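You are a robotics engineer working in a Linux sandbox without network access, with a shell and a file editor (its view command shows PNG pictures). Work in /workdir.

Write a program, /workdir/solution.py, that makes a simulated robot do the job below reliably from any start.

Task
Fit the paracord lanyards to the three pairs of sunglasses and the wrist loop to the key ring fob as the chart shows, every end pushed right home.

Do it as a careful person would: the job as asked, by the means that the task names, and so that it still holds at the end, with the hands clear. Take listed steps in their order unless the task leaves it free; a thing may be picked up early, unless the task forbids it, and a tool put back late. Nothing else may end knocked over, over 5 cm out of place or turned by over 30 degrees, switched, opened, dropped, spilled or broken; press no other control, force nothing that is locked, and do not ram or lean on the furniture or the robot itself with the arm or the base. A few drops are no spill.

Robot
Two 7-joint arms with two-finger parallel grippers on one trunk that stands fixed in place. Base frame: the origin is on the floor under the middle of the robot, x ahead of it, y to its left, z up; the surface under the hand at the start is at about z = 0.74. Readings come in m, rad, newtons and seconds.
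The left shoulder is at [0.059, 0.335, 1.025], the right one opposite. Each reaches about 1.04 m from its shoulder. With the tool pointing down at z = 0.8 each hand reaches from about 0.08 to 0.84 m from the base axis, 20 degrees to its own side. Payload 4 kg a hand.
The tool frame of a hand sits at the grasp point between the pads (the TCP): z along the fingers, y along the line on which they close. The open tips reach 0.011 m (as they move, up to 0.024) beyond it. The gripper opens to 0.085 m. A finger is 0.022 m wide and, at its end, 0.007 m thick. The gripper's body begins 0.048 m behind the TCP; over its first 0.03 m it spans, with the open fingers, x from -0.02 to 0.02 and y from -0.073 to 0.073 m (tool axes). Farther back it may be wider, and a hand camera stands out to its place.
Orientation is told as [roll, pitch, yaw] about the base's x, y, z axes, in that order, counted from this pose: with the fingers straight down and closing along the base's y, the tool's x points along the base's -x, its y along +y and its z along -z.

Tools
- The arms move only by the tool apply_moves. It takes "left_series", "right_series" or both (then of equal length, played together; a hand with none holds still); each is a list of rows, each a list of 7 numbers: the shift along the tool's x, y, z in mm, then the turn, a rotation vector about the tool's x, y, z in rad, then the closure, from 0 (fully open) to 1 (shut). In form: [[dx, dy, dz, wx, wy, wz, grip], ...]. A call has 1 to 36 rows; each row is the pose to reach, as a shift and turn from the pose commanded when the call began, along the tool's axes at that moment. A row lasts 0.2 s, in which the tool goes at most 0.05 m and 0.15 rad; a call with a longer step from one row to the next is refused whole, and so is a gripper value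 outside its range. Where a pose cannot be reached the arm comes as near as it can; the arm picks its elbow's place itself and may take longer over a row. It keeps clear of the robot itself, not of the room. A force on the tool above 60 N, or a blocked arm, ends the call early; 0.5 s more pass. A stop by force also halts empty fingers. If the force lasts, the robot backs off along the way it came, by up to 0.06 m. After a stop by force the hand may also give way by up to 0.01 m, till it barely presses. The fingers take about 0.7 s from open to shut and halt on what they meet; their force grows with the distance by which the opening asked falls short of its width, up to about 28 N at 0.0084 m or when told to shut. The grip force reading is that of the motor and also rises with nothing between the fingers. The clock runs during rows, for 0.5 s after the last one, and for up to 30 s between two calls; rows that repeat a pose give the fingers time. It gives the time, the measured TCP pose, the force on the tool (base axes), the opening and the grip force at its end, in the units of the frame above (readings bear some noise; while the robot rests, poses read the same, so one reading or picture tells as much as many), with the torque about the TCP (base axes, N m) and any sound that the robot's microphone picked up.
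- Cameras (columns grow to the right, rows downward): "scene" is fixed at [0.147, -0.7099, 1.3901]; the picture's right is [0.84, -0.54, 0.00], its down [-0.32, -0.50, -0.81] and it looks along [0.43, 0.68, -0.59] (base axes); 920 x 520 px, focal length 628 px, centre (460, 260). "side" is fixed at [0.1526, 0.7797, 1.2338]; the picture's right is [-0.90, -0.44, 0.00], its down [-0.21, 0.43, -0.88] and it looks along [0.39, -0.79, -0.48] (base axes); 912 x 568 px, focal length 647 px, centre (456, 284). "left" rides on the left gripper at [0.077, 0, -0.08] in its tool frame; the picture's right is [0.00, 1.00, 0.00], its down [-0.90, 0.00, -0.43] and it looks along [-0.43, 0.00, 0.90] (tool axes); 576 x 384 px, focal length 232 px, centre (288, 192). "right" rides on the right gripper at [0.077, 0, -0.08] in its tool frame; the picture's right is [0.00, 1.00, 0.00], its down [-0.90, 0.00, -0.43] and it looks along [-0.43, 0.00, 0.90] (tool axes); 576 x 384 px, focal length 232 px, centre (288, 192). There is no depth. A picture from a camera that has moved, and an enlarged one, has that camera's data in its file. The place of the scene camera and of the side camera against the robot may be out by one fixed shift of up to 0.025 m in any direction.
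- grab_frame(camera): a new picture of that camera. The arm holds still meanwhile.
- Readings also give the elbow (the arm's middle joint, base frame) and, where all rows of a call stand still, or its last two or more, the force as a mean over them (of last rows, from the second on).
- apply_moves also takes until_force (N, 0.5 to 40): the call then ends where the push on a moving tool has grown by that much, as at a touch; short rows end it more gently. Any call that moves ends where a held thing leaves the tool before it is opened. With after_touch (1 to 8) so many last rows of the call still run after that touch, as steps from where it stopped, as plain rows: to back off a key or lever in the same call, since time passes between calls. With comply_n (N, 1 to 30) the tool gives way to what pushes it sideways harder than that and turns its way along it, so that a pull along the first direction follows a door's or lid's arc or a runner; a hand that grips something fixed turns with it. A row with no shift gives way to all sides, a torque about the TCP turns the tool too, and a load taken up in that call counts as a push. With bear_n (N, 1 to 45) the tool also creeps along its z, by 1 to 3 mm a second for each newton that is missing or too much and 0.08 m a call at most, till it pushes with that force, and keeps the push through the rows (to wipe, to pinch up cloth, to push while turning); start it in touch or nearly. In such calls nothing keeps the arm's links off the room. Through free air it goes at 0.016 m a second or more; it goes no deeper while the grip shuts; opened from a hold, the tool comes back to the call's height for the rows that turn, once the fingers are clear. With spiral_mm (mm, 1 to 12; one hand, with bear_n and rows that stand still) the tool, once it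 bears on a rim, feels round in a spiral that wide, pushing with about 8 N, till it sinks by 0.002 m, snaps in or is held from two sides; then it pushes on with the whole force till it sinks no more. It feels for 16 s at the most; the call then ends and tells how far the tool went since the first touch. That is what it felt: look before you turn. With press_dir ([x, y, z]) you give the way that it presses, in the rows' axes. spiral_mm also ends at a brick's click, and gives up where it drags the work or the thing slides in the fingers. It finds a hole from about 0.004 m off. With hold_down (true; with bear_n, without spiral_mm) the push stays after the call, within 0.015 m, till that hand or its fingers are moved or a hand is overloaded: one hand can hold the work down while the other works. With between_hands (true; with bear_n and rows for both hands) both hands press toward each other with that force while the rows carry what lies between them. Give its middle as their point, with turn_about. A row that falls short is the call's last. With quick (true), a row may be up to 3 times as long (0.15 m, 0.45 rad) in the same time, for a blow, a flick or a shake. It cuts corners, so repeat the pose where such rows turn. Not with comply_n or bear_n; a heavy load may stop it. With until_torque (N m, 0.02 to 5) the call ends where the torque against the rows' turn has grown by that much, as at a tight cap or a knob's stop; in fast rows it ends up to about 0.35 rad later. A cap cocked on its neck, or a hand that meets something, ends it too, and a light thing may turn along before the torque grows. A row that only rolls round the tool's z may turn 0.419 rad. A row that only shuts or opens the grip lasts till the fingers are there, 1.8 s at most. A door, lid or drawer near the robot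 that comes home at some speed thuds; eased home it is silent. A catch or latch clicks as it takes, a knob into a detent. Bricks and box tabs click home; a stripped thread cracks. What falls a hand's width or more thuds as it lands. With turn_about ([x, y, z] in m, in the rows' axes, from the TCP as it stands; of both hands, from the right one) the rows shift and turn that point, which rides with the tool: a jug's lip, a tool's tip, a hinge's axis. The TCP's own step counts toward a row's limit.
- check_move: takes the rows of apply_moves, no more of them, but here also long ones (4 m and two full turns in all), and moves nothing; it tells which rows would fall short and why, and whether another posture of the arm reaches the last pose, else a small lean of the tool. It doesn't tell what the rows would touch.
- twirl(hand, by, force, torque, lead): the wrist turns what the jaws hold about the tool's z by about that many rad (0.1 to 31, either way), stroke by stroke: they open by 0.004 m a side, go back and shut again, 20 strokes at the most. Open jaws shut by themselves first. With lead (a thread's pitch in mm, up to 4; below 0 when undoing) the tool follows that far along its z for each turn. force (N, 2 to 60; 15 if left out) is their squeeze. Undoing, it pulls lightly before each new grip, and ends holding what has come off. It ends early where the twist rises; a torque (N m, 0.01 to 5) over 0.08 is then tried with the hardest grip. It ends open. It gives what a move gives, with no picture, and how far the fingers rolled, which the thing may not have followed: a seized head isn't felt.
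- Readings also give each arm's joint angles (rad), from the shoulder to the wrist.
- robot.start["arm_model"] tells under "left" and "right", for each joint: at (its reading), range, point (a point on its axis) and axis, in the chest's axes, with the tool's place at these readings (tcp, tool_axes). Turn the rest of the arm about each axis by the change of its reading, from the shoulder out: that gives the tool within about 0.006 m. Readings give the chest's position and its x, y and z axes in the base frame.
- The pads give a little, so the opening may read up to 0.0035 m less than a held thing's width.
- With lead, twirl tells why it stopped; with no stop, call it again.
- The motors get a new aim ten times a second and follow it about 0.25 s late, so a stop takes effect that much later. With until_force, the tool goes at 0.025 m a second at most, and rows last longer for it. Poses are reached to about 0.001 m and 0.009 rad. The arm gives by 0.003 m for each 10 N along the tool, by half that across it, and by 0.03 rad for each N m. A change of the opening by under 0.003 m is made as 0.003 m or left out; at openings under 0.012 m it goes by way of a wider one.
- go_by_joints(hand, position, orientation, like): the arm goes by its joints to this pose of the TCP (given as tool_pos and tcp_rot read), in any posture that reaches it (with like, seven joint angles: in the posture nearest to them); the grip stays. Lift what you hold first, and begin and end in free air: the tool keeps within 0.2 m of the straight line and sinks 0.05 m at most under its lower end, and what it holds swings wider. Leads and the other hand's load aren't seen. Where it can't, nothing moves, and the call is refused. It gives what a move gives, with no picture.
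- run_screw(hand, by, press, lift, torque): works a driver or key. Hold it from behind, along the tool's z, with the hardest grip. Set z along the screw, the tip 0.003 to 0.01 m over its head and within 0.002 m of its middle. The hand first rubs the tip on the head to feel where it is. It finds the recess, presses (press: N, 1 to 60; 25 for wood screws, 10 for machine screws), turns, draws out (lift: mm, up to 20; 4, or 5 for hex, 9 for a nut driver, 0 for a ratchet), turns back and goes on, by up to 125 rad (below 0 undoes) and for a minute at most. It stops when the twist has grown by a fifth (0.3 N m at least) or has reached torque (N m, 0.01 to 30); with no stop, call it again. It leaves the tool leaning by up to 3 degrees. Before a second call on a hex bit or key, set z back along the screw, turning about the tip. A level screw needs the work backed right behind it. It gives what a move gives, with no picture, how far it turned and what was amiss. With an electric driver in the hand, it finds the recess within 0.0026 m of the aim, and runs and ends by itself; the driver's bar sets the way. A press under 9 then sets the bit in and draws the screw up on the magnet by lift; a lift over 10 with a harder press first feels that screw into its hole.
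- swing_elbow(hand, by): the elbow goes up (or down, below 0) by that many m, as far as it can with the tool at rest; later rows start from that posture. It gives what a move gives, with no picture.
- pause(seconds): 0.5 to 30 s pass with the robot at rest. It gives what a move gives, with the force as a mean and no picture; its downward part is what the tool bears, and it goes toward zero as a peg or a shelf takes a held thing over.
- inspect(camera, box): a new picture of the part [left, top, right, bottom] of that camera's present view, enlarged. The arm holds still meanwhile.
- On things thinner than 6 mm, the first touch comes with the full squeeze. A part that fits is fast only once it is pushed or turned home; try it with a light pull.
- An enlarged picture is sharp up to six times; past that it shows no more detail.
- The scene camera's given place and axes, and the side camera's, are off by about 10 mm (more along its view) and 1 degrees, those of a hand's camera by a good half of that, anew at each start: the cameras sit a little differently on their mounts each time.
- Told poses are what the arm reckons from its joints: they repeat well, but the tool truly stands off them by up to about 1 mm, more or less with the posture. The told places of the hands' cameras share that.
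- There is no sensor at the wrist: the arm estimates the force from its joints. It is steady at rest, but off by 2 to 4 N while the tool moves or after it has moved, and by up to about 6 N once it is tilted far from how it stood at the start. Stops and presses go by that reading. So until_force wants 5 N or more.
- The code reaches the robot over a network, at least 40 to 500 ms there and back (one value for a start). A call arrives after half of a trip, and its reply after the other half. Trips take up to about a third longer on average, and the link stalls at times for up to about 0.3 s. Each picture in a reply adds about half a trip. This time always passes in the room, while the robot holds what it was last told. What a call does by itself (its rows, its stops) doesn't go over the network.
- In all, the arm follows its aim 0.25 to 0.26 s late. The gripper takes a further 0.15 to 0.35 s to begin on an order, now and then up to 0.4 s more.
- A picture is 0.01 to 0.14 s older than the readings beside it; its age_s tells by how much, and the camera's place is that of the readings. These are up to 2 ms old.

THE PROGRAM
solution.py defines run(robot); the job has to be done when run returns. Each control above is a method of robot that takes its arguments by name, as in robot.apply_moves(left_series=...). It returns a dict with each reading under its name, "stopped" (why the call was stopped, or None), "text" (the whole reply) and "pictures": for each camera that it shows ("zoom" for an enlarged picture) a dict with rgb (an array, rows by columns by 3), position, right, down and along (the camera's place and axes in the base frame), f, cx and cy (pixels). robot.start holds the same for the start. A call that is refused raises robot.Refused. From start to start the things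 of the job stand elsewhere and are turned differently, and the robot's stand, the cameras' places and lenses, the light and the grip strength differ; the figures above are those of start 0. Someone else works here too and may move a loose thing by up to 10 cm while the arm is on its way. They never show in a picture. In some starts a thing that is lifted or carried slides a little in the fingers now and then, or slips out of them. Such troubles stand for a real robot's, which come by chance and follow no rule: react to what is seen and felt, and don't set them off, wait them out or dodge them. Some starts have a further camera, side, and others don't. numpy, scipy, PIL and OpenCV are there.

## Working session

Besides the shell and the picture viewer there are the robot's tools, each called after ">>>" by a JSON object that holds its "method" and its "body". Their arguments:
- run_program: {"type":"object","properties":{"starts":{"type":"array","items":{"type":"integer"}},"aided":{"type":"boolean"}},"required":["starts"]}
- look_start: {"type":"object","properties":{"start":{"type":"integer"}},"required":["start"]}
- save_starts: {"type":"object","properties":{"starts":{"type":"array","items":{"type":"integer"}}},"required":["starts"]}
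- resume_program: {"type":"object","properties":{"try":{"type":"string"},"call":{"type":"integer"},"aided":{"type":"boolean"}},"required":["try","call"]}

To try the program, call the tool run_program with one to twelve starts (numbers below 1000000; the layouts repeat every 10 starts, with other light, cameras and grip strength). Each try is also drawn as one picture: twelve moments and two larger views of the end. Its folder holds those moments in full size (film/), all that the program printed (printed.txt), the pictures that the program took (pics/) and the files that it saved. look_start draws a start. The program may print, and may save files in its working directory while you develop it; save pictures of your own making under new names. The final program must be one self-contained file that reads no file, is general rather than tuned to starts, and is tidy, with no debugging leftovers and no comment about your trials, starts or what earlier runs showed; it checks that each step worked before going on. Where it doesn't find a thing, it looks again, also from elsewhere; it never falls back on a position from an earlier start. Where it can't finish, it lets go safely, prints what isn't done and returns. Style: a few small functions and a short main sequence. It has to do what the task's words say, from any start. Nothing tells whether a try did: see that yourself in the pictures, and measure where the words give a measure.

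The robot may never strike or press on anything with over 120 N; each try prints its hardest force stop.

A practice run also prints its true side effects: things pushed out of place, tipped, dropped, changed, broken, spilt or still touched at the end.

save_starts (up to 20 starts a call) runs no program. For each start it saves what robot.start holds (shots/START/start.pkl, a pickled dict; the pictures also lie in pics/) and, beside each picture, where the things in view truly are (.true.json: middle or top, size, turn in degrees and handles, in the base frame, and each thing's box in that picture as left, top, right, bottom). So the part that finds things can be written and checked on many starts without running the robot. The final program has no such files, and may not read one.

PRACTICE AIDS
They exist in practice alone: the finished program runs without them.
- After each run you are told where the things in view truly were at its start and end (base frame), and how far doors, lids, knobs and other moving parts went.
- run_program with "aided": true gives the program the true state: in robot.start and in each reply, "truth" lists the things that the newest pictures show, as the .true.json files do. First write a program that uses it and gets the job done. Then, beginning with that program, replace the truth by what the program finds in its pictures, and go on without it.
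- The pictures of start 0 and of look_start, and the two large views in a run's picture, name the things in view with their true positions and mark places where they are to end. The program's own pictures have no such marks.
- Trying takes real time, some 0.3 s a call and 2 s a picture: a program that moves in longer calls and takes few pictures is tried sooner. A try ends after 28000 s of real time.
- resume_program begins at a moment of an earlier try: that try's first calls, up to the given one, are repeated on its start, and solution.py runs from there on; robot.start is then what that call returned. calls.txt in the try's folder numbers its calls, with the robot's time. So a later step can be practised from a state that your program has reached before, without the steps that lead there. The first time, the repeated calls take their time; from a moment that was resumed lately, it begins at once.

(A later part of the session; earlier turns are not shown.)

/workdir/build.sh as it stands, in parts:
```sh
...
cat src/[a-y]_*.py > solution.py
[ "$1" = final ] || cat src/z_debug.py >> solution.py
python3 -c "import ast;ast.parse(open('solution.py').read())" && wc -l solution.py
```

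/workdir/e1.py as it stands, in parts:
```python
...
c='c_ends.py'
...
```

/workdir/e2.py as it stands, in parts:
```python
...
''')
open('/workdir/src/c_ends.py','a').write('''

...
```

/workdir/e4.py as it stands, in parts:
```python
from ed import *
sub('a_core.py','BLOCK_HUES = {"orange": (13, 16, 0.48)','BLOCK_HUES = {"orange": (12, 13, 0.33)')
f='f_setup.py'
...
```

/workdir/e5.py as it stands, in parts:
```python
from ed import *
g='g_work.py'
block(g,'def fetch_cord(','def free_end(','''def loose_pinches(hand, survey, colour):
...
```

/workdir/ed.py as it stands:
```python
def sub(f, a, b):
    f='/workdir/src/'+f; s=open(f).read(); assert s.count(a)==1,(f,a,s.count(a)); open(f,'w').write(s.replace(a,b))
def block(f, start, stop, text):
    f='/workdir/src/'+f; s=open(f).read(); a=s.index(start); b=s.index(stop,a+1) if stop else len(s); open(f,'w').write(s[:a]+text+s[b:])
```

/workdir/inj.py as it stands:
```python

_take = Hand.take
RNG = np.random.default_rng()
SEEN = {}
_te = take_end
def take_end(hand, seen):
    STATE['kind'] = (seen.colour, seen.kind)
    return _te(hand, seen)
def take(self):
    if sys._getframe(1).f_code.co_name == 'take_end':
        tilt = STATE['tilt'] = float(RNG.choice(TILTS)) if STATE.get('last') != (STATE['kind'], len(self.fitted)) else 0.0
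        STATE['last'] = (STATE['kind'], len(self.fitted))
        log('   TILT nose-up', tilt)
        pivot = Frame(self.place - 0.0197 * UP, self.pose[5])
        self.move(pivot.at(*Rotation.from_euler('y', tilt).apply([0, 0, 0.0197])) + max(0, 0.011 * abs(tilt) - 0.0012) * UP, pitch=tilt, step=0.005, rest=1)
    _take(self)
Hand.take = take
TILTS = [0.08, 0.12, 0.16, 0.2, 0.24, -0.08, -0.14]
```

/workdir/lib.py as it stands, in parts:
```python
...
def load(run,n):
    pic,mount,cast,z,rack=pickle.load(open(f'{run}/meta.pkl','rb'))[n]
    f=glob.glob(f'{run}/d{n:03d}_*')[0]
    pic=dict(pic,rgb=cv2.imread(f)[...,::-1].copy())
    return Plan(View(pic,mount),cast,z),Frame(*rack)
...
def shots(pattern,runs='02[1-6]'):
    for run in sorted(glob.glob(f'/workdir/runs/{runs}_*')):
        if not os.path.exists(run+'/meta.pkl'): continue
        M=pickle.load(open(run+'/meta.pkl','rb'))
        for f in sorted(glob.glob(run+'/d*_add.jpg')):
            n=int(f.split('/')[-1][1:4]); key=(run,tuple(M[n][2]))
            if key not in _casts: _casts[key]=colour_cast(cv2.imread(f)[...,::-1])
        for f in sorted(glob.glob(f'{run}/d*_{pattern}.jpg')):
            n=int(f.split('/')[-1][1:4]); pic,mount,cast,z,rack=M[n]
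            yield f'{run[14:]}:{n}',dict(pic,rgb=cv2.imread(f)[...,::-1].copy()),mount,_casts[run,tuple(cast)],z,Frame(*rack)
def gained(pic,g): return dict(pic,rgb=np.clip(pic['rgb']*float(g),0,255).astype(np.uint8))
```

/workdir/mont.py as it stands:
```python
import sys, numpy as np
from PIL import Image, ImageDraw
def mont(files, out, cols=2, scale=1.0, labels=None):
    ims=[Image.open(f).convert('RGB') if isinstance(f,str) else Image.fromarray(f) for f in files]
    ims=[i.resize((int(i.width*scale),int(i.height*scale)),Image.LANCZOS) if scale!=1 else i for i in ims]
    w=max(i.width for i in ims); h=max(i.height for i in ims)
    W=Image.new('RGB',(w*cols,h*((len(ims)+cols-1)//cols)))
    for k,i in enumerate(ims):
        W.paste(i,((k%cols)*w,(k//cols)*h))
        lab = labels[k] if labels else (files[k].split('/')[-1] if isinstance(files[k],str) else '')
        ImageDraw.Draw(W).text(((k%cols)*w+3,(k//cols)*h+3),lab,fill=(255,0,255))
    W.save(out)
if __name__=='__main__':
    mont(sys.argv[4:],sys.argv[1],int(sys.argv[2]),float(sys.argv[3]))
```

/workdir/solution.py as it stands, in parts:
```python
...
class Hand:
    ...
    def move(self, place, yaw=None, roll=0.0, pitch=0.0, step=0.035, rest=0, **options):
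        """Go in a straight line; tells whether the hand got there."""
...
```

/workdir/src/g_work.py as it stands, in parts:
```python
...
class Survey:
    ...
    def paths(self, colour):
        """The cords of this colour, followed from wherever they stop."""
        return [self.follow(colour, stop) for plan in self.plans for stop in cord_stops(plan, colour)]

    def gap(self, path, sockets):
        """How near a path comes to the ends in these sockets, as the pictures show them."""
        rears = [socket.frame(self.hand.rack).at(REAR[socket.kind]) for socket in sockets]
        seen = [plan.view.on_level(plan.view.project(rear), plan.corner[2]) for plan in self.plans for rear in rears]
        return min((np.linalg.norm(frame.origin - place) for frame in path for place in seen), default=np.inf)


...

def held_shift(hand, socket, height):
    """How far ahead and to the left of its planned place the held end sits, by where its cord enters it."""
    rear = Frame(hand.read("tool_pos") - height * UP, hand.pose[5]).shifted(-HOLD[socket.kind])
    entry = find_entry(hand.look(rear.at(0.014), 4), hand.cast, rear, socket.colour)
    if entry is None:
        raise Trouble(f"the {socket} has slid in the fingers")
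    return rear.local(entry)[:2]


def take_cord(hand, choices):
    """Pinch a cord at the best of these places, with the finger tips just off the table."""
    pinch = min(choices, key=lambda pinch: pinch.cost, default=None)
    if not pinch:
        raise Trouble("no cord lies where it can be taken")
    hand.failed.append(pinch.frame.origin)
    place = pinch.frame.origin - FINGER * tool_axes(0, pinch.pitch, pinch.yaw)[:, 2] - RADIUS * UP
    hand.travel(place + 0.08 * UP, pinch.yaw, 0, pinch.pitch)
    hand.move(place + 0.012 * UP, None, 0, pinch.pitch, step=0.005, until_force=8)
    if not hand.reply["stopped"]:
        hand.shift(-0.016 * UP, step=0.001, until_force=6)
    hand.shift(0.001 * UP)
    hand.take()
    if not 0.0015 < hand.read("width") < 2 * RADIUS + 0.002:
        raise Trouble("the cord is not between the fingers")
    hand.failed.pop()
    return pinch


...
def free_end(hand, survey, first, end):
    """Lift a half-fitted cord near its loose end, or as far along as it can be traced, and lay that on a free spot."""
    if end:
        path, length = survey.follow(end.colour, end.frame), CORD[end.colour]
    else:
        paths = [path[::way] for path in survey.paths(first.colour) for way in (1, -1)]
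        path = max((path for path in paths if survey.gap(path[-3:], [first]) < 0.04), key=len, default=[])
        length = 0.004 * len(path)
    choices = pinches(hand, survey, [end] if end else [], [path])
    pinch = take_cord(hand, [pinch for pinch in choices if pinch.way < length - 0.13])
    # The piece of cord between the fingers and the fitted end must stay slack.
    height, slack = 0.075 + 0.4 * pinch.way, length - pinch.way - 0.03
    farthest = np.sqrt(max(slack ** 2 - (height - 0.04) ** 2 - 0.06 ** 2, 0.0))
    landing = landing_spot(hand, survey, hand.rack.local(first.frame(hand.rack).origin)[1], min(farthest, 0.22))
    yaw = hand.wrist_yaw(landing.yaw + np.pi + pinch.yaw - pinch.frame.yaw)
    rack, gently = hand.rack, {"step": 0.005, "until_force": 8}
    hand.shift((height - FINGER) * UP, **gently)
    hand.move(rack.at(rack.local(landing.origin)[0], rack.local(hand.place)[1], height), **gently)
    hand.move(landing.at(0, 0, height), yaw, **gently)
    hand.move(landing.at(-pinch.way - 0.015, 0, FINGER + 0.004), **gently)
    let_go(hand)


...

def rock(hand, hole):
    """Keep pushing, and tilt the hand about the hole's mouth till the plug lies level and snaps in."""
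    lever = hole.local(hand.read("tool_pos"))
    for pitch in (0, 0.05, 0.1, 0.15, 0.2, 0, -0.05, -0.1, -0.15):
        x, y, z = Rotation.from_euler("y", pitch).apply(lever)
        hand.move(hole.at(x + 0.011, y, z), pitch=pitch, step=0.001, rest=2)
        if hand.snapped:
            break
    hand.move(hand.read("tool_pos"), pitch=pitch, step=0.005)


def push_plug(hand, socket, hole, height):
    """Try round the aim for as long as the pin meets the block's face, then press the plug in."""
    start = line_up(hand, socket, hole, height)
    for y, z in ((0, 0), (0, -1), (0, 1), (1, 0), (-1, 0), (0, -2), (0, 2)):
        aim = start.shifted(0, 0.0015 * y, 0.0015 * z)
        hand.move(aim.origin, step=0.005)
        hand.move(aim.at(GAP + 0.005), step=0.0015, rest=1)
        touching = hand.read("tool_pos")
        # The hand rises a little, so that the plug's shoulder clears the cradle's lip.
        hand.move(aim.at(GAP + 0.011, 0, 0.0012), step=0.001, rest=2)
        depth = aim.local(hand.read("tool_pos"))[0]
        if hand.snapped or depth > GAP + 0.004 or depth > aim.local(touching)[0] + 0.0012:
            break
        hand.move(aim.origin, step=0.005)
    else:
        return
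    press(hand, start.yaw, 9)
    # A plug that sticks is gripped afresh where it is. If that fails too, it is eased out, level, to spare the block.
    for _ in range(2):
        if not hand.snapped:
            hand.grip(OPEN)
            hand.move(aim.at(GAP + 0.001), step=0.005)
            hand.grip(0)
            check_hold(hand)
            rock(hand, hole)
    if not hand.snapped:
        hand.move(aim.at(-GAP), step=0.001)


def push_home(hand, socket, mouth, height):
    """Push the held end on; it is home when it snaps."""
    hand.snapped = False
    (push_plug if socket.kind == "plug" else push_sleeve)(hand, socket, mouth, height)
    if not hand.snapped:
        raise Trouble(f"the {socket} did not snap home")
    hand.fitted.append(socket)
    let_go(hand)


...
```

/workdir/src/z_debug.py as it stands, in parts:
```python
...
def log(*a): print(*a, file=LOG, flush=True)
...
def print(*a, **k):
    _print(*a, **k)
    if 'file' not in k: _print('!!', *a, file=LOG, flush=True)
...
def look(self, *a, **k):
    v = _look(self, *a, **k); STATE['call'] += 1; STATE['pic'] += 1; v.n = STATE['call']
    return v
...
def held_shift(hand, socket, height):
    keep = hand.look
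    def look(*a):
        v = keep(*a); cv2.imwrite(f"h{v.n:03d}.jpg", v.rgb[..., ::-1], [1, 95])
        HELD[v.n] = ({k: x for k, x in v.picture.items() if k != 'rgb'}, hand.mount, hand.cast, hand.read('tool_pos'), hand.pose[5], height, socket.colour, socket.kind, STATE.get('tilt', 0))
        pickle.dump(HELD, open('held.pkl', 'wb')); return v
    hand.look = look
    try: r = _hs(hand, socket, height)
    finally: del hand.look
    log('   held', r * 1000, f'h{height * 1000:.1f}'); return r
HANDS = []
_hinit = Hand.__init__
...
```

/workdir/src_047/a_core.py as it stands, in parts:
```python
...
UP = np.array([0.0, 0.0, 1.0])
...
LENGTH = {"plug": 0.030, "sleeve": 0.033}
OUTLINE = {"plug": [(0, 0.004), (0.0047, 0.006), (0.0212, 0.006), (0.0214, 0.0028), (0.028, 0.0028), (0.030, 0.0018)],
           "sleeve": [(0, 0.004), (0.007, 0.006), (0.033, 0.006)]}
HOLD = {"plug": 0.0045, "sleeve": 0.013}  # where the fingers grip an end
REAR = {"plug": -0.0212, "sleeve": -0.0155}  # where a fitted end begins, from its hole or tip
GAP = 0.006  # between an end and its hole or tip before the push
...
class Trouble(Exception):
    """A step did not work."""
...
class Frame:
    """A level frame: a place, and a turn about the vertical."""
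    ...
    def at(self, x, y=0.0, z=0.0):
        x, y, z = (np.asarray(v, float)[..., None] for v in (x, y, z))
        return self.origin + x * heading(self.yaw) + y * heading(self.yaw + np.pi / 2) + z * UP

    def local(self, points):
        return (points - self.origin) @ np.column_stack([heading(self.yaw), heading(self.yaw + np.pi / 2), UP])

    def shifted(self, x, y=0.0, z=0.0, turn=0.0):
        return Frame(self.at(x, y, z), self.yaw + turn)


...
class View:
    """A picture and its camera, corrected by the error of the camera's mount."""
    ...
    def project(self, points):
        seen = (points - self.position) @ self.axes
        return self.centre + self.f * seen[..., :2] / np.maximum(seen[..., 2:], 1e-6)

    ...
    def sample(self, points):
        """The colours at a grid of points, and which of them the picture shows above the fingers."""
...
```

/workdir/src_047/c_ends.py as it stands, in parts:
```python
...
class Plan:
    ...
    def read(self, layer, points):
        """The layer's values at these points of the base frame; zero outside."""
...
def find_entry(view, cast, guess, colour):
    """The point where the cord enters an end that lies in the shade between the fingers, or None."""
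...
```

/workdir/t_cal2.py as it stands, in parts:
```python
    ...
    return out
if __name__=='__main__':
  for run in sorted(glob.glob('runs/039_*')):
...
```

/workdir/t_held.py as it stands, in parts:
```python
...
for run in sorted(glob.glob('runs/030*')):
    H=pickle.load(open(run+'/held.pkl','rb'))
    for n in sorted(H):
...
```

```bash
cd /workdir && cat > t_tilt.py <<'EOF'
import sys,glob,re
for run in sorted(sum((glob.glob(f'runs/{p}*') for p in sys.argv[1:]),[])):
    T=open(run+'/log.txt').read(); print(run)
    for seg in re.split(r'(?=   TILT)',T)[1:]:
        tilt=seg.split('\n')[0].split()[-1]
        seg=re.split(r'< fit_|> back_out',seg)[0]
        h=re.search(r'c(\d+) > push_home \((.*?),',seg)
        if not h: print('  ',tilt,'no push',re.findall(r'!! (.*)',seg)); continue
        m=re.search(r'c(\d+) < line_up',seg); s=re.search(r'c(\d+) t[^\n]*snap',seg)
        print('  ',tilt,h[2],'c'+h[1],re.findall(r'held (\[.*?\])',seg)[:1],f"snap+{int(s[1])-int(m[1])}" if m and s else 'X',re.findall(r'!! .*?: (.*)',seg))
EOF
python3 t_tilt.py 051
```

```text
runs/051_start200
   -0.14 right blue plug c57 ['[-2.2 -0.2]'] snap+12 []
   0.16 right blue sleeve c86 ['[-1.9  0.3]'] snap+1 []
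   0.08 left blue plug c119 ['[-0.7  0. ]'] X ['the thing slipped out of the fingers']
   -0.08 left blue sleeve c158 ['[-0.5 -0.2]'] snap+1 []
   0.08 left blue plug c176 ['[-0.9  0. ]'] snap+4 []
   0.24 right orange plug c212 ['[-2.5 -0.1]'] X ['the end is not between the fingers']
   0.08 right orange sleeve c255 ['[-2.3  0. ]'] snap+1 []
   0.2 right orange plug c273 ['[-1.3  0.2]'] X ['the end is not between the fingers']
   0.0 right orange plug c325 ['[-1.4  0. ]'] snap+4 []
   -0.14 left orange plug c361 ['[-0.6 -0.3]'] snap+12 []
   -0.08 left orange sleeve c390 ['[-0.3 -0.1]'] snap+9 []
   0.24 left green plug c457 ['[-1.1  0.3]'] X ['the end is not between the fingers']
   0.16 left green sleeve c516 ['[-2.7 -0.1]'] snap+1 []
   0.16 left green plug c534 ['[-0.9 -0.7]'] X ['the end is not between the fingers']
   0.2 left yellow plug c683 ['[ 0.3 -0.2]'] X ['the end is not between the fingers']
   0.0 left yellow plug c722 ['[-1.1 -0.2]'] snap+4 []
   -0.08 right yellow plug c743 ['[-0.4 -0.1]'] snap+4 []
runs/051_start203
   -0.08 right blue plug c55 ['[-2.4  0.1]'] snap+4 []
   -0.14 right blue sleeve c76 ['[ 0.5 -0. ]'] X ['the right blue sleeve did not snap home']
   0.0 right blue sleeve c146 ['[-0.9  0.1]'] snap+1 []
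   -0.08 left blue plug c179 ['[-1.8 -0.3]'] snap+4 []
   0.16 left blue sleeve c200 ['[-2.7 -0.1]'] snap+1 []
   0.16 right orange sleeve c232 ['[-1.8 -0.2]'] snap+1 []
   0.16 right orange plug c250 ['[-1.9 -0.1]'] X ['the right orange plug did not snap home']
   0.0 right orange plug c302 ['[-0.5 -0. ]'] snap+4 []
   0.2 left orange plug c338 ['[-1.9  0.2]'] X ['the end is not between the fingers']
   0.08 left orange sleeve c381 ['[-2.5 -0.5]'] snap+1 []
   0.16 left orange plug c399 ['[-1.9  0. ]'] X ['the left orange plug did not snap home']
   0.0 left orange plug c451 ['[-1.  -0.2]'] snap+4 []
   0.16 left green plug c528 ['[-1.5 -0.7]'] X ['the left green plug did not snap home']
   0.24 left green sleeve c595 ['[-3.9 -0.7]'] X ['the tip for the left green sleeve is not in sight']
   0.12 left yellow plug c745 ['[ 0.1 -0.8]'] snap+12 []
   0.08 right yellow plug c775 ['[-0.5 -1. ]'] snap+9 []
```

View /workdir/runs/051_start203/end.jpg

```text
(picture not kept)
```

```bash
cd /workdir && cat > t_front.py <<'EOF'
from lib import *
def helds(*runs):
    for run in sorted(sum((glob.glob(f'runs/{p}*') for p in runs),[])):
        if not os.path.exists(run+'/held.pkl'): continue
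        H=pickle.load(open(run+'/held.pkl','rb')); last=None
        for n,(pic,mount,cast,pos,yaw,height,colour,kind,tilt) in H.items():
            v=View(dict(pic,rgb=cv2.imread(f'{run}/h{n:03d}.jpg')[...,::-1].copy()),mount)
            rear=Frame(pos-height*UP,yaw).shifted(-HOLD[kind])
            yield f'{run[14:]}:{n}',v,cast,rear,colour,kind,tilt,height!=last
            last=height
if __name__=='__main__':
    ims=[]
    for name,v,cast,rear,colour,kind,tilt,first in helds(*sys.argv[1:]):
        if not first: continue
        im=v.rgb.copy()
        for p in (rear.at(0),rear.at(LENGTH[kind],0,OUTLINE[kind][-1][1])):
            x,y=v.project(p).astype(int); cv2.line(im,(x-60,y),(x-45,y),(255,0,255),1)
        im=np.ascontiguousarray(im[60:,208:368]); cv2.putText(im,f'{name} {tilt}',(2,14),0,0.5,(255,255,0),1); ims.append((kind,tilt,im))
    ims=[i[2] for i in sorted(ims,key=lambda i:i[:2])]
    while len(ims)%11: ims.append(ims[0]*0)
    cv2.imwrite('v/m.jpg',np.vstack([np.hstack(ims[k:k+11]) for k in range(0,len(ims),11)])[...,::-1])
EOF
python3 t_front.py 051
```

```text
(no output)
```

View /workdir/v/m.jpg

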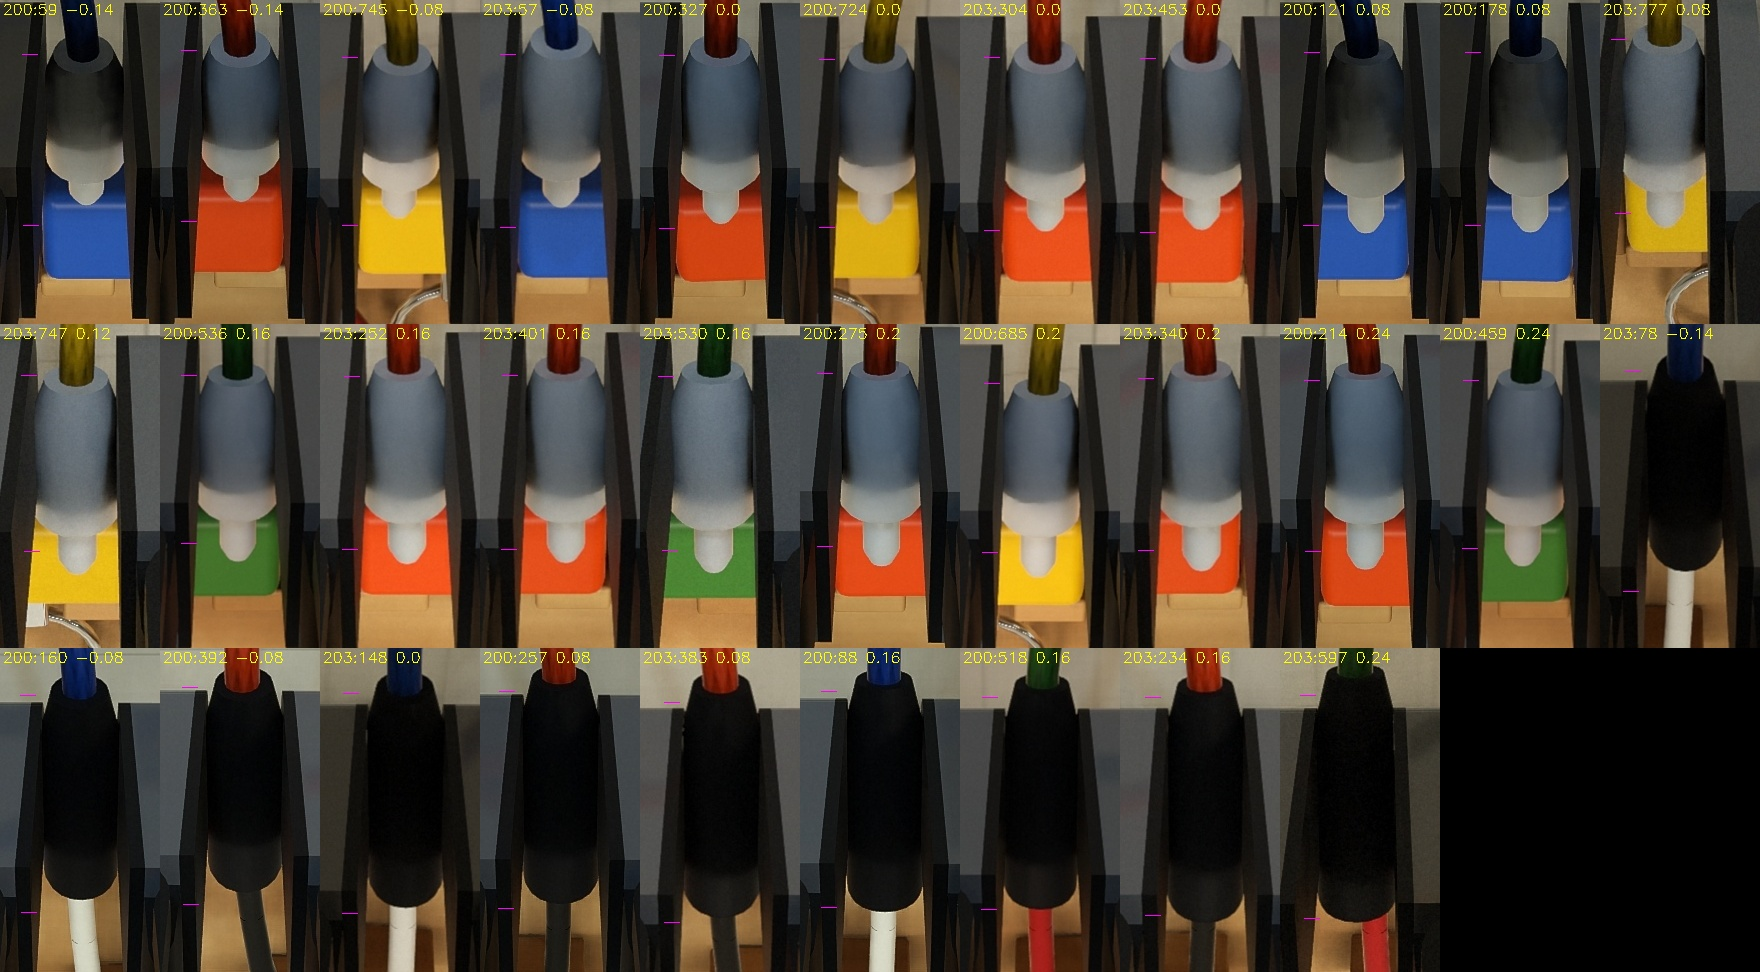

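```bash
cd /workdir && cat > t_front2.py <<'EOF'
from t_front import *
def find_front(view, cast, guess, kind):
    """How far beyond its place the front of a held end shows: the end is colourless, and the rack behind it is not."""
    radius, offsets = OUTLINE[kind][-1][1], np.arange(-0.012, 0.012, 0.0002)
    arc = np.linspace(-0.9, 0.9, 13)
    points = guess.at(LENGTH[kind] + offsets[:, None], radius * np.sin(arc), radius * np.cos(arc))
    image = view.sample(points)[0] / cast
    vivid = (np.ptp(image, axis=2) / (image.max(2) + 40)).mean(1)
    step = np.convolve(vivid, np.repeat([1, -1], 8), "valid") / 8
    return offsets[step.argmax() + 8], step.max()
# the picture's lower part is used as well
R={'plug':[],'sleeve':[]}
for name,v,cast,rear,colour,kind,tilt,first in helds(*sys.argv[1:]):
    e=find_entry(v,cast,rear,colour)
    if e is None: print(name,'none'); continue
    x,y=rear.local(e)[:2]
    f,s=find_front(v,cast,rear.shifted(0,y),kind)
    R[kind].append((tilt,x*1000,f*1000,s,y*1000,first,name))
for k,r in R.items():
    print(k)
    for t in sorted(r): print('  %5.2f entry %5.1f front %5.1f diff %5.1f step %.2f y %4.1f'%(t[0],t[1],t[2],t[2]-t[1],t[3],t[4]),'' if t[5] else 'again',t[6])
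EOF
python3 t_front2.py 051
```

```text
plug
  -0.14 entry  -2.4 front  -4.0 diff  -1.6 step 0.36 y -0.3  200:59
  -0.14 entry  -0.7 front  -4.0 diff  -3.3 step 0.57 y -0.3  200:363
  -0.08 entry  -2.4 front  -3.8 diff  -1.4 step 0.44 y  0.1  203:57
  -0.08 entry  -1.8 front  -3.8 diff  -2.0 step 0.45 y -0.3 again 203:181
  -0.08 entry  -0.4 front  -1.4 diff  -1.0 step 0.52 y -0.1  200:745
   0.00 entry  -1.4 front  -1.0 diff   0.4 step 0.59 y  0.0  200:327
   0.00 entry  -1.1 front  -0.8 diff   0.3 step 0.52 y -0.2  200:724
   0.00 entry  -1.0 front  -0.6 diff   0.4 step 0.54 y -0.2  203:453
   0.00 entry  -0.5 front   0.2 diff   0.7 step 0.56 y -0.0  203:304
   0.08 entry  -0.9 front   1.4 diff   2.3 step 0.44 y  0.0  200:178
   0.08 entry  -0.7 front   1.6 diff   2.3 step 0.49 y -0.0  200:121
   0.08 entry  -0.5 front   2.8 diff   3.3 step 0.48 y -1.0  203:777
   0.12 entry   0.1 front   4.6 diff   4.5 step 0.53 y -0.7  203:747
   0.16 entry  -1.9 front   2.8 diff   4.7 step 0.49 y  0.0  203:401
   0.16 entry  -1.9 front   2.8 diff   4.7 step 0.43 y -0.1  203:252
   0.16 entry  -1.5 front   4.6 diff   6.1 step 0.25 y -0.7  203:530
   0.16 entry  -0.9 front   4.0 diff   4.9 step 0.30 y -0.7  200:536
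   0.20 entry  -2.1 front   4.2 diff   6.3 step 0.55 y  0.2  203:340
   0.20 entry  -1.3 front   4.2 diff   5.5 step 0.55 y  0.2  200:275
   0.20 entry   0.3 front   5.4 diff   5.1 step 0.50 y -0.2  200:685
   0.24 entry  -2.5 front   3.6 diff   6.1 step 0.58 y -0.2  200:214
   0.24 entry  -1.3 front   3.8 diff   5.1 step 0.28 y  0.3  200:459
sleeve
  -0.14 entry   0.1 front  -4.8 diff  -4.9 step 0.16 y -0.0 again 203:86
  -0.14 entry   0.5 front  -4.2 diff  -4.7 step 0.15 y  0.4 again 203:102
  -0.14 entry   0.5 front  -4.8 diff  -5.3 step 0.11 y -0.0  203:78
  -0.14 entry   0.8 front  -4.0 diff  -4.8 step 0.16 y  0.3 again 203:94
  -0.14 entry   1.4 front  -4.4 diff  -5.8 step 0.16 y  0.5 again 203:110
  -0.14 entry   1.5 front  -6.8 diff  -8.3 step 0.13 y  0.3 again 203:118
  -0.08 entry  -0.5 front  -3.2 diff  -2.7 step 0.17 y -0.2  200:160
  -0.08 entry  -0.3 front  -3.0 diff  -2.7 step 0.17 y -0.1  200:392
  -0.08 entry  -0.1 front  -2.6 diff  -2.5 step 0.19 y -0.4 again 200:400
   0.00 entry  -0.9 front  -2.0 diff  -1.1 step 0.14 y  0.1  203:148
   0.08 entry  -2.5 front  -1.8 diff   0.7 step 0.18 y -0.5  203:383
   0.08 entry  -2.3 front  -1.6 diff   0.7 step 0.18 y  0.0  200:257
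   0.16 entry  -2.7 front  -0.2 diff   2.5 step 0.17 y -0.1 again 203:202
   0.16 entry  -2.7 front  -0.4 diff   2.3 step 0.31 y -0.1  200:518
   0.16 entry  -1.9 front   0.2 diff   2.1 step 0.18 y  0.3  200:88
   0.16 entry  -1.7 front   0.8 diff   2.5 step 0.19 y -0.2  203:234
   0.24 entry  -3.9 front   0.4 diff   4.3 step 0.33 y -0.7  203:597
```

```bash
cd /workdir && cat > show.sh <<'EOF'
awk -v a=$2 -v b=$3 '{ if (match($0,/c[0-9]+/)) { n=substr($0,RSTART+1,RLENGTH-1)+0; if ($0 ~ /^ *c[0-9]+ /) cur=n } if (cur>=a && cur<=b) print }' runs/$1/log.txt | cut -c1-${4:-150}; echo
EOF
chmod +x show.sh; ./show.sh 051_start200 57 74; ./show.sh 051_start200 119 142; ./show.sh 051_start203 775 790;  ./show.sh 051_start203 745 762; ./show.sh 051_start200 534 565
```

```text
c57 > push_home (right blue plug, F[  0.2 -13.   20.3]0, 19.9)
   held [-2.2 -0.2] h19.9
   c60 t117 move l [-29.  -12.4  39.7] err [-0.1 -0.4  0.5] yaw-0.00 w12.0 F [0.9 0.4 1.3] 
c60 < line_up F[-29.1 -12.8  40.2]0
   c62 t120 move l [-22.9 -12.4  39.4] err [ 4.8 -0.3  0.8] yaw-0.00 w12.0 F [-9.   2.5  6. ] 
   c63 t123 move l [-22.6 -12.6  39.6] err [10.5 -0.1  1.8] yaw-0.00 w12.0 F [-16.2   2.8   7.1] 
   c66 t128 move l [-23.  -13.   39.3] err [ 4.9  0.3 -0.6] yaw-0.00 w12.0 F [-6.9 -0.3  4.2] 
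   c67 t131 move l [-22.6 -12.9  38.5] err [10.5  0.2  1.4] yaw-0.00 w12.0 F [-14.5   0.6   4.2] 
   c70 t136 move l [-21.2 -12.5  41.6] err [ 3.1 -0.2  0.1] yaw-0.00 w12.0 F [-4.8  1.2  5.6] 
   c71 t138 move l [-18.3 -12.6  42. ] err [ 6.2 -0.1  0.9] yaw-0.00 w12.0 F [-9.5  1.4  4.3] 
   c72 t141 move l [-13.  -12.8  41.3] err [50.9  0.1  1.6] yaw-0.01 w12.0 F [-0.6  0.3 -0.2]  heard: snap stopped in row 10 (left hand): FORCE
c74 < fit_first_end right blue plug
c74 > fit_second_end (right blue sleeve, right blue plug)
survey [77] bp[-44 255]-122/1.00c0.00 op[ 16 259]136/0.99c0.34X bs[-54 120]75/0.97c0.00

c119 > push_home (left blue plug, F[-0.1 11.8 20.3]0, 19.8)
   held [-0.7  0. ] h19.8
   c122 t235 move l [-30.2  11.5  39.5] err [-0.7  0.3  0.6] yaw-0.00 w12.0 F [0.1 1.2 0.4] 
c122 < line_up F[-30.9  11.8  40.1]0
   c125 t241 move l [-19.3  12.2  38.9] err [ 5.4 -0.4  2.4] yaw-0.00 w12.0 F [-9.5  2.9  1.8] 
   c126 t244 move l [-18.2  11.9  38.5] err [54.3 -0.1  2.8] yaw-0.00 w12.0 F [-1.  -0.3 -0.3]  stopped in row 7 (left hand): FORCE
!! left hand: the thing slipped out of the fingers
c129 > back_out ()
c134 > fit_first_end ((left blue plug, left blue sleeve))
survey [136, 138, 141] op[-112  385]178/1.00c0.00 op[ 20 271]171/1.00c0.00 os[155 373]-2/0.97c0.00 bs[-74 164]81/0.97c0.00

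c775 > push_home (right yellow plug, F[   0.4 -266.8   20.3]0, 19.4)
   held [-0.5 -1. ] h19.4
   c778 t1251 move r [ -30.1 -265.8   40.1] err [-0.5 -0.  -0.4] yaw0.00 w12.1 F [ 0.3 -0.1  1.4] 
c778 < line_up F[ -30.6 -265.8   39.7]0
   c781 t1257 move r [ -19.  -265.3   39.6] err [ 5.4 -0.5  1.3] yaw0.00 w12.1 F [-9.8  1.   0.6] 
   c782 t1258 move r [ -18.4 -265.1   40.4] err [54.8 -0.7  0.5] yaw0.01 w12.1 F [-2.5  1.1  0.4]  stopped in row 4 (right hand): FORCE
   c786 t1265 move r [ -21.  -266.3   40.1] err [ 9.1  0.3 -0.5] yaw0.01 w12.1 F [-17.4  -0.5   4.7] 
   c787 t1266 move r [ -16.2 -266.3   41.5] err [ 5.3  0.2 -0.8] yaw0.01 w12.1 F [-9.1  0.3  3. ]  heard: snap
c790 < fit_second_end right yellow plug

c745 > push_home (left yellow plug, F[   0.  -241.8   20.3]0, 19.6)
   held [ 0.1 -0.8] h19.6
   c748 t1205 move r [ -32.2 -240.9   39.5] err [ 0.7 -0.2  0.4] yaw0.00 w12.1 F [1.2 0.8 2.3] 
c748 < line_up F[ -31.5 -241.1   39.9]0
   c751 t1210 move r [ -22.2 -240.9   39.1] err [ 7.7 -0.1  2. ] yaw0.00 w12.1 F [-11.8  -2.1   1.2] 
   c755 t1218 move r [ -19.9 -241.1   36.9] err [5.4 0.1 2.7] yaw0.00 w12.1 F [-9.3 -0.8 -0.9] 
   c756 t1220 move r [ -17.6 -241.4   37.5] err [53.1  0.3  2.1] yaw0.01 w12.1 F [-0.7  0.2  0.7]  stopped in row 8 (right hand): FORCE
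   c760 t1226 move r [ -18.  -240.8   39.9] err [ 5.4  0.2 -0.6] yaw0.01 w12.1 F [-10.    0.4   2.6]  heard: snap

c534 > push_home (left green plug, F[  -0.  -136.3   20.3]0, 19.9)
   held [-0.9 -0.7] h19.9
   c537 t1009 move r [ -30.1 -135.8   40.1] err [-0.5  0.1  0.1] yaw0.00 w12.0 F [ 1.3  0.5 -0.4] 
c537 < line_up F[ -30.6 -135.6   40.2]0
   c539 t1013 move r [ -23.2 -135.5   39.5] err [ 3.6 -0.2  0.7] yaw0.00 w12.0 F [-5.1  0.3 -1.2] 
   c540 t1015 move r [ -22.7 -135.3   39.6] err [ 9.1 -0.4  1.8] yaw0.00 w12.0 F [-14.2  -0.5  -0.6] 
   c543 t1021 move r [ -22.9 -135.8   38.4] err [3.3 0.1 0.3] yaw0.00 w12.0 F [-5.2 -0.5 -1.6] 
   c544 t1023 move r [ -22.1 -135.5   38.3] err [ 8.5 -0.2  1.6] yaw0.00 w12.0 F [-13.7   1.9  -1.3] 
   c547 t1028 move r [ -23.3 -135.6   41.5] err [ 3.7 -0.1  0.2] yaw0.00 w12.0 F [-5.5  0.6  1.7] 
   c548 t1031 move r [ -22.9 -135.5   41.8] err [ 9.3 -0.2  1.1] yaw0.00 w12.0 F [-13.3   0.2   1.8] 
   c551 t1036 move r [ -23.2 -133.8   40. ] err [ 3.6 -0.4  0.2] yaw0.00 w12.0 F [-5.4  0.3 -0.1] 
   c552 t1039 move r [ -22.8 -133.7   40.3] err [ 9.2 -0.5  1.1] yaw0.00 w12.0 F [-13.6   0.1   1.2] 
   c555 t1044 move r [ -23.1 -137.1   39.7] err [ 3.5 -0.1  0.5] yaw0.00 w12.0 F [-5.7  0.5  1. ] 
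   c556 t1046 move r [ -22.7 -136.9   39.9] err [ 9.1 -0.3  1.5] yaw0.00 w12.0 F [-12.6   0.5   0.9] 
   c560 t1054 move r [ -20.3 -135.6   36.3] err [ 6.7 -0.1  2.1] yaw0.00 w12.0 F [-11.1   0.2  -2.5] 
   c561 t1056 move r [ -19.8 -135.7   35.3] err [56.2  0.   3.1] yaw0.01 w12.0 F [0.  1.2 0. ]  stopped in row 7 (right hand): FORCE
   c564 t1060 push_p r [ -24.7 -134.5   39.4] err [ 1.1 -1.2 -2.2] yaw0.01 w0.0 F [-0.4  1.6  3.2] 
!! right hand: the end is not between the fingers
c564 > back_out ()
   c565 t1062 let_go r [ -25.  -134.3   38.8] err [ 1.4 -1.4 -1.6] yaw0.01 w18.0 F [ 2.4  1.3 -1. ] 
```

```bash
cd /workdir && ./show.sh 051_start200 564 600 220; ls runs/051_start200/d57* runs/051_start200/d58*; python3 mont.py v/m.png 2 1.0 $(ls runs/051_start200/d57*_add.jpg | head -4)
```

```text
   c564 t1060 push_p r [ -24.7 -134.5   39.4] err [ 1.1 -1.2 -2.2] yaw0.01 w0.0 F [-0.4  1.6  3.2] 
!! right hand: the end is not between the fingers
c564 > back_out ()
   c565 t1062 let_go r [ -25.  -134.3   38.8] err [ 1.4 -1.4 -1.6] yaw0.01 w18.0 F [ 2.4  1.3 -1. ] 
c569 > fit_second_end (left green plug, left green sleeve)
survey [571]
survey [571, 573] yp[ -55 -398]142/1.00c0.00 gp[  41 -429]127/0.82c0.16X
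survey [571, 573, 575] yp[ -55 -398]142/1.00c0.00 gp[  41 -429]127/0.82c0.16X
survey [571, 573, 575, 577] yp[ -55 -398]142/1.00c0.00 yp[  75 -415]89/0.97c0.23X gp[  38 -428]123/0.95c0.38X
c577 > free_end (survey, left green sleeve, None)
c577 > take_cord (62 items)
   c580 t1091 move r [-75.2 -71.2  35.3] err [-0.2  0.4  0.4] yaw-3.16 w18.0 F [ 2.5  0.9 -0.2] 
   c581 t1095 move r [-75.4 -71.1  23.7] err [ 0.   0.3 -4. ] yaw-3.16 w18.0 F [ 1.7 -0.3  1.1]  stopped in row 16 (right hand): FORCE
c583 < take_cord P(F[-75.4 -70.8   6. ]179 s68 p0.0 c0.10)
c583 < landing_spot F[ -75.  -247.6    0. ]-90
   c584 t1101 move r [-75.  -70.9 103.6] err [-0.4 -0.2 -0.4] yaw-3.16 w3.1 F [ 1.3  1.2 -1.9] 
   c585 t1102 move r [-75.1 -71.2 102.1] err [0.1 0.1 0.1] yaw-3.16 w3.1 F [ 0.9 -0.5 -0.9] 
   c586 t1110 move r [ -74.2 -247.9  101.7] err [-0.8  0.3  0.5] yaw-4.71 w3.1 F [ 0.7  1.4 -1.9] 
   c587 t1116 move r [ -74.8 -164.8   27.8] err [-0.2  0.2 -0.1] yaw-4.71 w3.1 F [ 1.5 -0.8 -1.4] 
c589 > fit_second_end (left green plug, left green sleeve)
survey [593] gs[ -63 -215]33/0.94c0.00
survey [593, 595] yp[ -55 -398]142/1.00c0.00 gs[ -63 -211]37/0.95c0.04X gp[  39 -428]124/0.89c0.22X
survey [593, 595, 597] yp[ -55 -398]142/1.00c0.00 gs[ -63 -211]37/0.95c0.35X gp[  39 -428]124/0.89c0.22X
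survey [593, 595, 597, 599] yp[ -55 -398]142/1.00c0.00 yp[  75 -414]89/0.96c0.21X gs[ -63 -211]37/0.95c0.35X gp[  38 -427]123/0.95c0.35X
c599 > free_end (survey, left green sleeve, None)
c599 > take_cord (())
!! right hand: no cord lies where it can be taken
c599 > back_out ()

runs/051_start200/d571_add.jpg
runs/051_start200/d573_add.jpg
runs/051_start200/d575_add.jpg
runs/051_start200/d577_add.jpgls: cannot access 'runs/051_start200/d58*': No such file or directory
```

View /workdir/v/m.png

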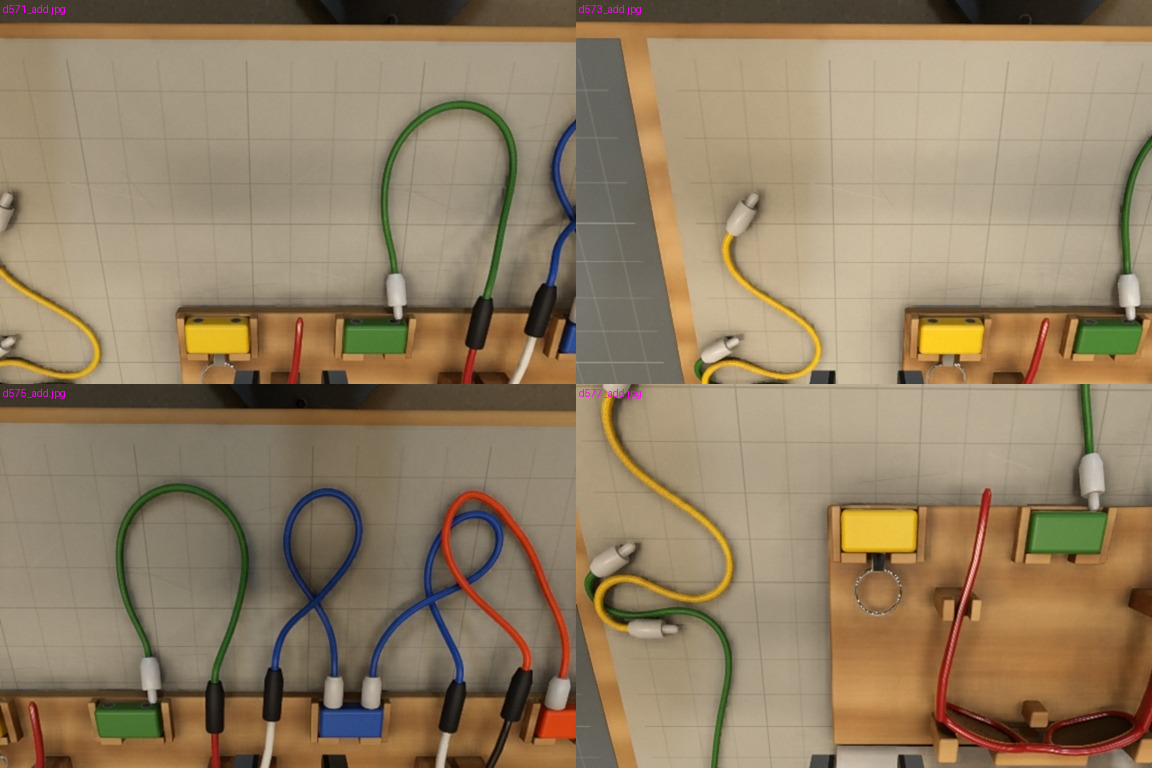

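```bash
cd /workdir && python3 - <<'EOF'
from ed import *
sub('a_core.py','''REAR = {"plug"''','''LEVEL_LENGTH = {"plug": (0.029, 0.032), "sleeve": (0.030, 0.0345)}  # how long an end looks that is held level
REAR = {"plug"''')
s=open('src/c_ends.py').read()
s+='''

def find_front(view, cast, guess, kind):
    """How far along the frame a held end seems to reach: it is colourless, and the rack behind it is not."""
    radius, arc = OUTLINE[kind][-1][1], np.linspace(-0.9, 0.9, 13)
    xs = LENGTH[kind] + np.arange(-0.01, 0.01, 0.0002)
    image = view.sample(guess.at(xs[:, None], radius * np.sin(arc), radius * np.cos(arc)))[0] / cast
    vivid = (np.ptp(image, axis=2) / (image.max(2) + 40)).mean(1)
    return xs[np.convolve(vivid, np.repeat([1, -1], 8), "valid").argmax() + 8]
'''
open('src/c_ends.py','w').write(s)
block('g_work.py','def held_shift','def take_cord','''def held_shift(hand, socket, height):
    """How far ahead and to the left of its planned place the held end sits. A tilt makes it look longer or shorter."""
    rear = Frame(hand.read("tool_pos") - height * UP, hand.pose[5]).shifted(-HOLD[socket.kind])
    view, (shortest, longest) = hand.look(rear.at(0.014), 4), LEVEL_LENGTH[socket.kind]
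    entry = find_entry(view, hand.cast, rear, socket.colour)
    if entry is not None:
        x, y, _ = rear.local(entry)
        if abs(x) < 0.0045 and shortest < find_front(view, hand.cast, rear.shifted(0, y), socket.kind) - x < longest:
            return np.array([x, y])
    raise Trouble(f"the {socket} has slid in the fingers")


''')
block('g_work.py','def rock','def push_plug','''def rock(hand, hole):
    """Push harder, and tilt the hand about the hole's mouth till the plug lies level and snaps in."""
    lever = hole.local(hand.read("tool_pos"))
    for pitch in (0, 0.05, 0.1, 0, -0.05, -0.1, 0):
        x, y, z = Rotation.from_euler("y", pitch).apply(lever)
        hand.move(hole.at(x + 0.013, y, z), pitch=pitch, step=0.001, rest=2)
        if hand.snapped:
            break
    hand.move(hand.read("tool_pos"), pitch=pitch, step=0.005)


''')
block('g_work.py','    # A plug that sticks is gripped','def push_home','''    if not hand.snapped:
        rock(hand, hole)
    if not hand.snapped:
        # The plug is eased out, level, to spare the block.
        hand.move(aim.at(-GAP), step=0.001)


''')
sub('g_work.py','''        paths = [path[::way] for path in survey.paths(first.colour) for way in (1, -1)]
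''','''        paths = [min(path, path[::-1], key=lambda way: survey.gap(way[-3:], [first]))
                 for path in survey.paths(first.colour)]
''')
sub('z_debug.py','''    log('   held', r * 1000, f'h{height * 1000:.1f}'); return r
''','''    log('   held', r * 1000, f'h{height * 1000:.1f}'); return r
''')
EOF
cat > t_front3.py <<'EOF'
from t_front import *
R={'plug':[],'sleeve':[]}
G=float(os.environ.get('G',1))
for name,v,cast,rear,colour,kind,tilt,first in helds(*sys.argv[1:]):
    v.rgb=np.clip(v.rgb*G,0,255).astype(np.uint8)
    e=find_entry(v,cast,rear,colour)
    if e is None: print(name,'none'); continue
    x,y=rear.local(e)[:2]
    R[kind].append(((find_front(v,cast,rear.shifted(0,y),kind)-x)*1000,x*1000,tilt,name))
for k,r in R.items():
    a=np.array([t[:2] for t in r if t[2]==0]); print(k,len(a),'len pct',np.percentile(a[:,0],[0,5,50,95,100]),'x',np.percentile(a[:,1],[0,5,50,95,100]))
    lo,hi=np.array(LEVEL_LENGTH[k])*1000
    print('  level but near limit',[(round(t[0],1),round(t[1],1),t[3]) for t in r if t[2]==0 and not lo+0.5<t[0]<hi-0.5])
    print('  tilted but passed',[(round(t[0],1),t[2],t[3]) for t in r if t[2]!=0 and lo<t[0]<hi])
EOF
for g in 0.6 1 1.5 2; do G=$g python3 t_front3.py 051; done; sed -i 's/^TILTS = .*/TILTS = [0, 0, 0, 0.05, 0.05, 0.07, -0.05, 0.16, 0.24, -0.14]/' inj.py; ./build.sh; cat inj.py >> solution.py
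```

```text
plug 4 len pct [30.3 30.3 30.4 30.7 30.7] x [-1.4 -1.3 -1.1 -0.6 -0.5]
  level but near limit []
  tilted but passed []
sleeve 1 len pct [31.9 31.9 31.9 31.9 31.9] x [-0.9 -0.9 -0.9 -0.9 -0.9]
  level but near limit []
  tilted but passed [(np.float64(30.3), -0.08, '200:160'), (np.float64(33.9), 0.08, '200:257'), (np.float64(30.5), -0.08, '200:392'), (np.float64(30.5), -0.08, '200:400'), (np.float64(33.9), 0.08, '203:383')]
plug 4 len pct [30.3 30.3 30.4 30.7 30.7] x [-1.4 -1.3 -1.1 -0.6 -0.5]
  level but near limit []
  tilted but passed []
sleeve 1 len pct [31.9 31.9 31.9 31.9 31.9] x [-0.9 -0.9 -0.9 -0.9 -0.9]
  level but near limit []
  tilted but passed [(np.float64(30.3), -0.08, '200:160'), (np.float64(33.7), 0.08, '200:257'), (np.float64(30.3), -0.08, '200:392'), (np.float64(30.5), -0.08, '200:400'), (np.float64(33.7), 0.08, '203:383')]
plug 4 len pct [30.5 30.5 30.6 30.9 30.9] x [-1.4 -1.3 -1.1 -0.6 -0.5]
  level but near limit []
  tilted but passed [(np.float64(29.2), -0.08, '200:745')]
sleeve 1 len pct [31.7 31.7 31.7 31.7 31.7] x [-0.7 -0.7 -0.7 -0.7 -0.7]
  level but near limit []
  tilted but passed [(np.float64(30.1), -0.08, '200:160'), (np.float64(33.6), 0.08, '200:257'), (np.float64(30.2), -0.08, '200:392'), (np.float64(30.2), -0.08, '200:400'), (np.float64(33.7), 0.08, '203:383')]
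plug 4 len pct [30.6 30.6 30.8 30.9 30.9] x [-1.4 -1.3 -1.1 -0.6 -0.5]
  level but near limit []
  tilted but passed [(np.float64(29.4), -0.08, '200:745')]
sleeve 1 len pct [31.5 31.5 31.5 31.5 31.5] x [-0.7 -0.7 -0.7 -0.7 -0.7]
  level but near limit []
  tilted but passed [(np.float64(33.4), 0.08, '200:257'), (np.float64(30.2), -0.08, '200:400'), (np.float64(33.6), 0.08, '203:383')]
1234 solution.py
```

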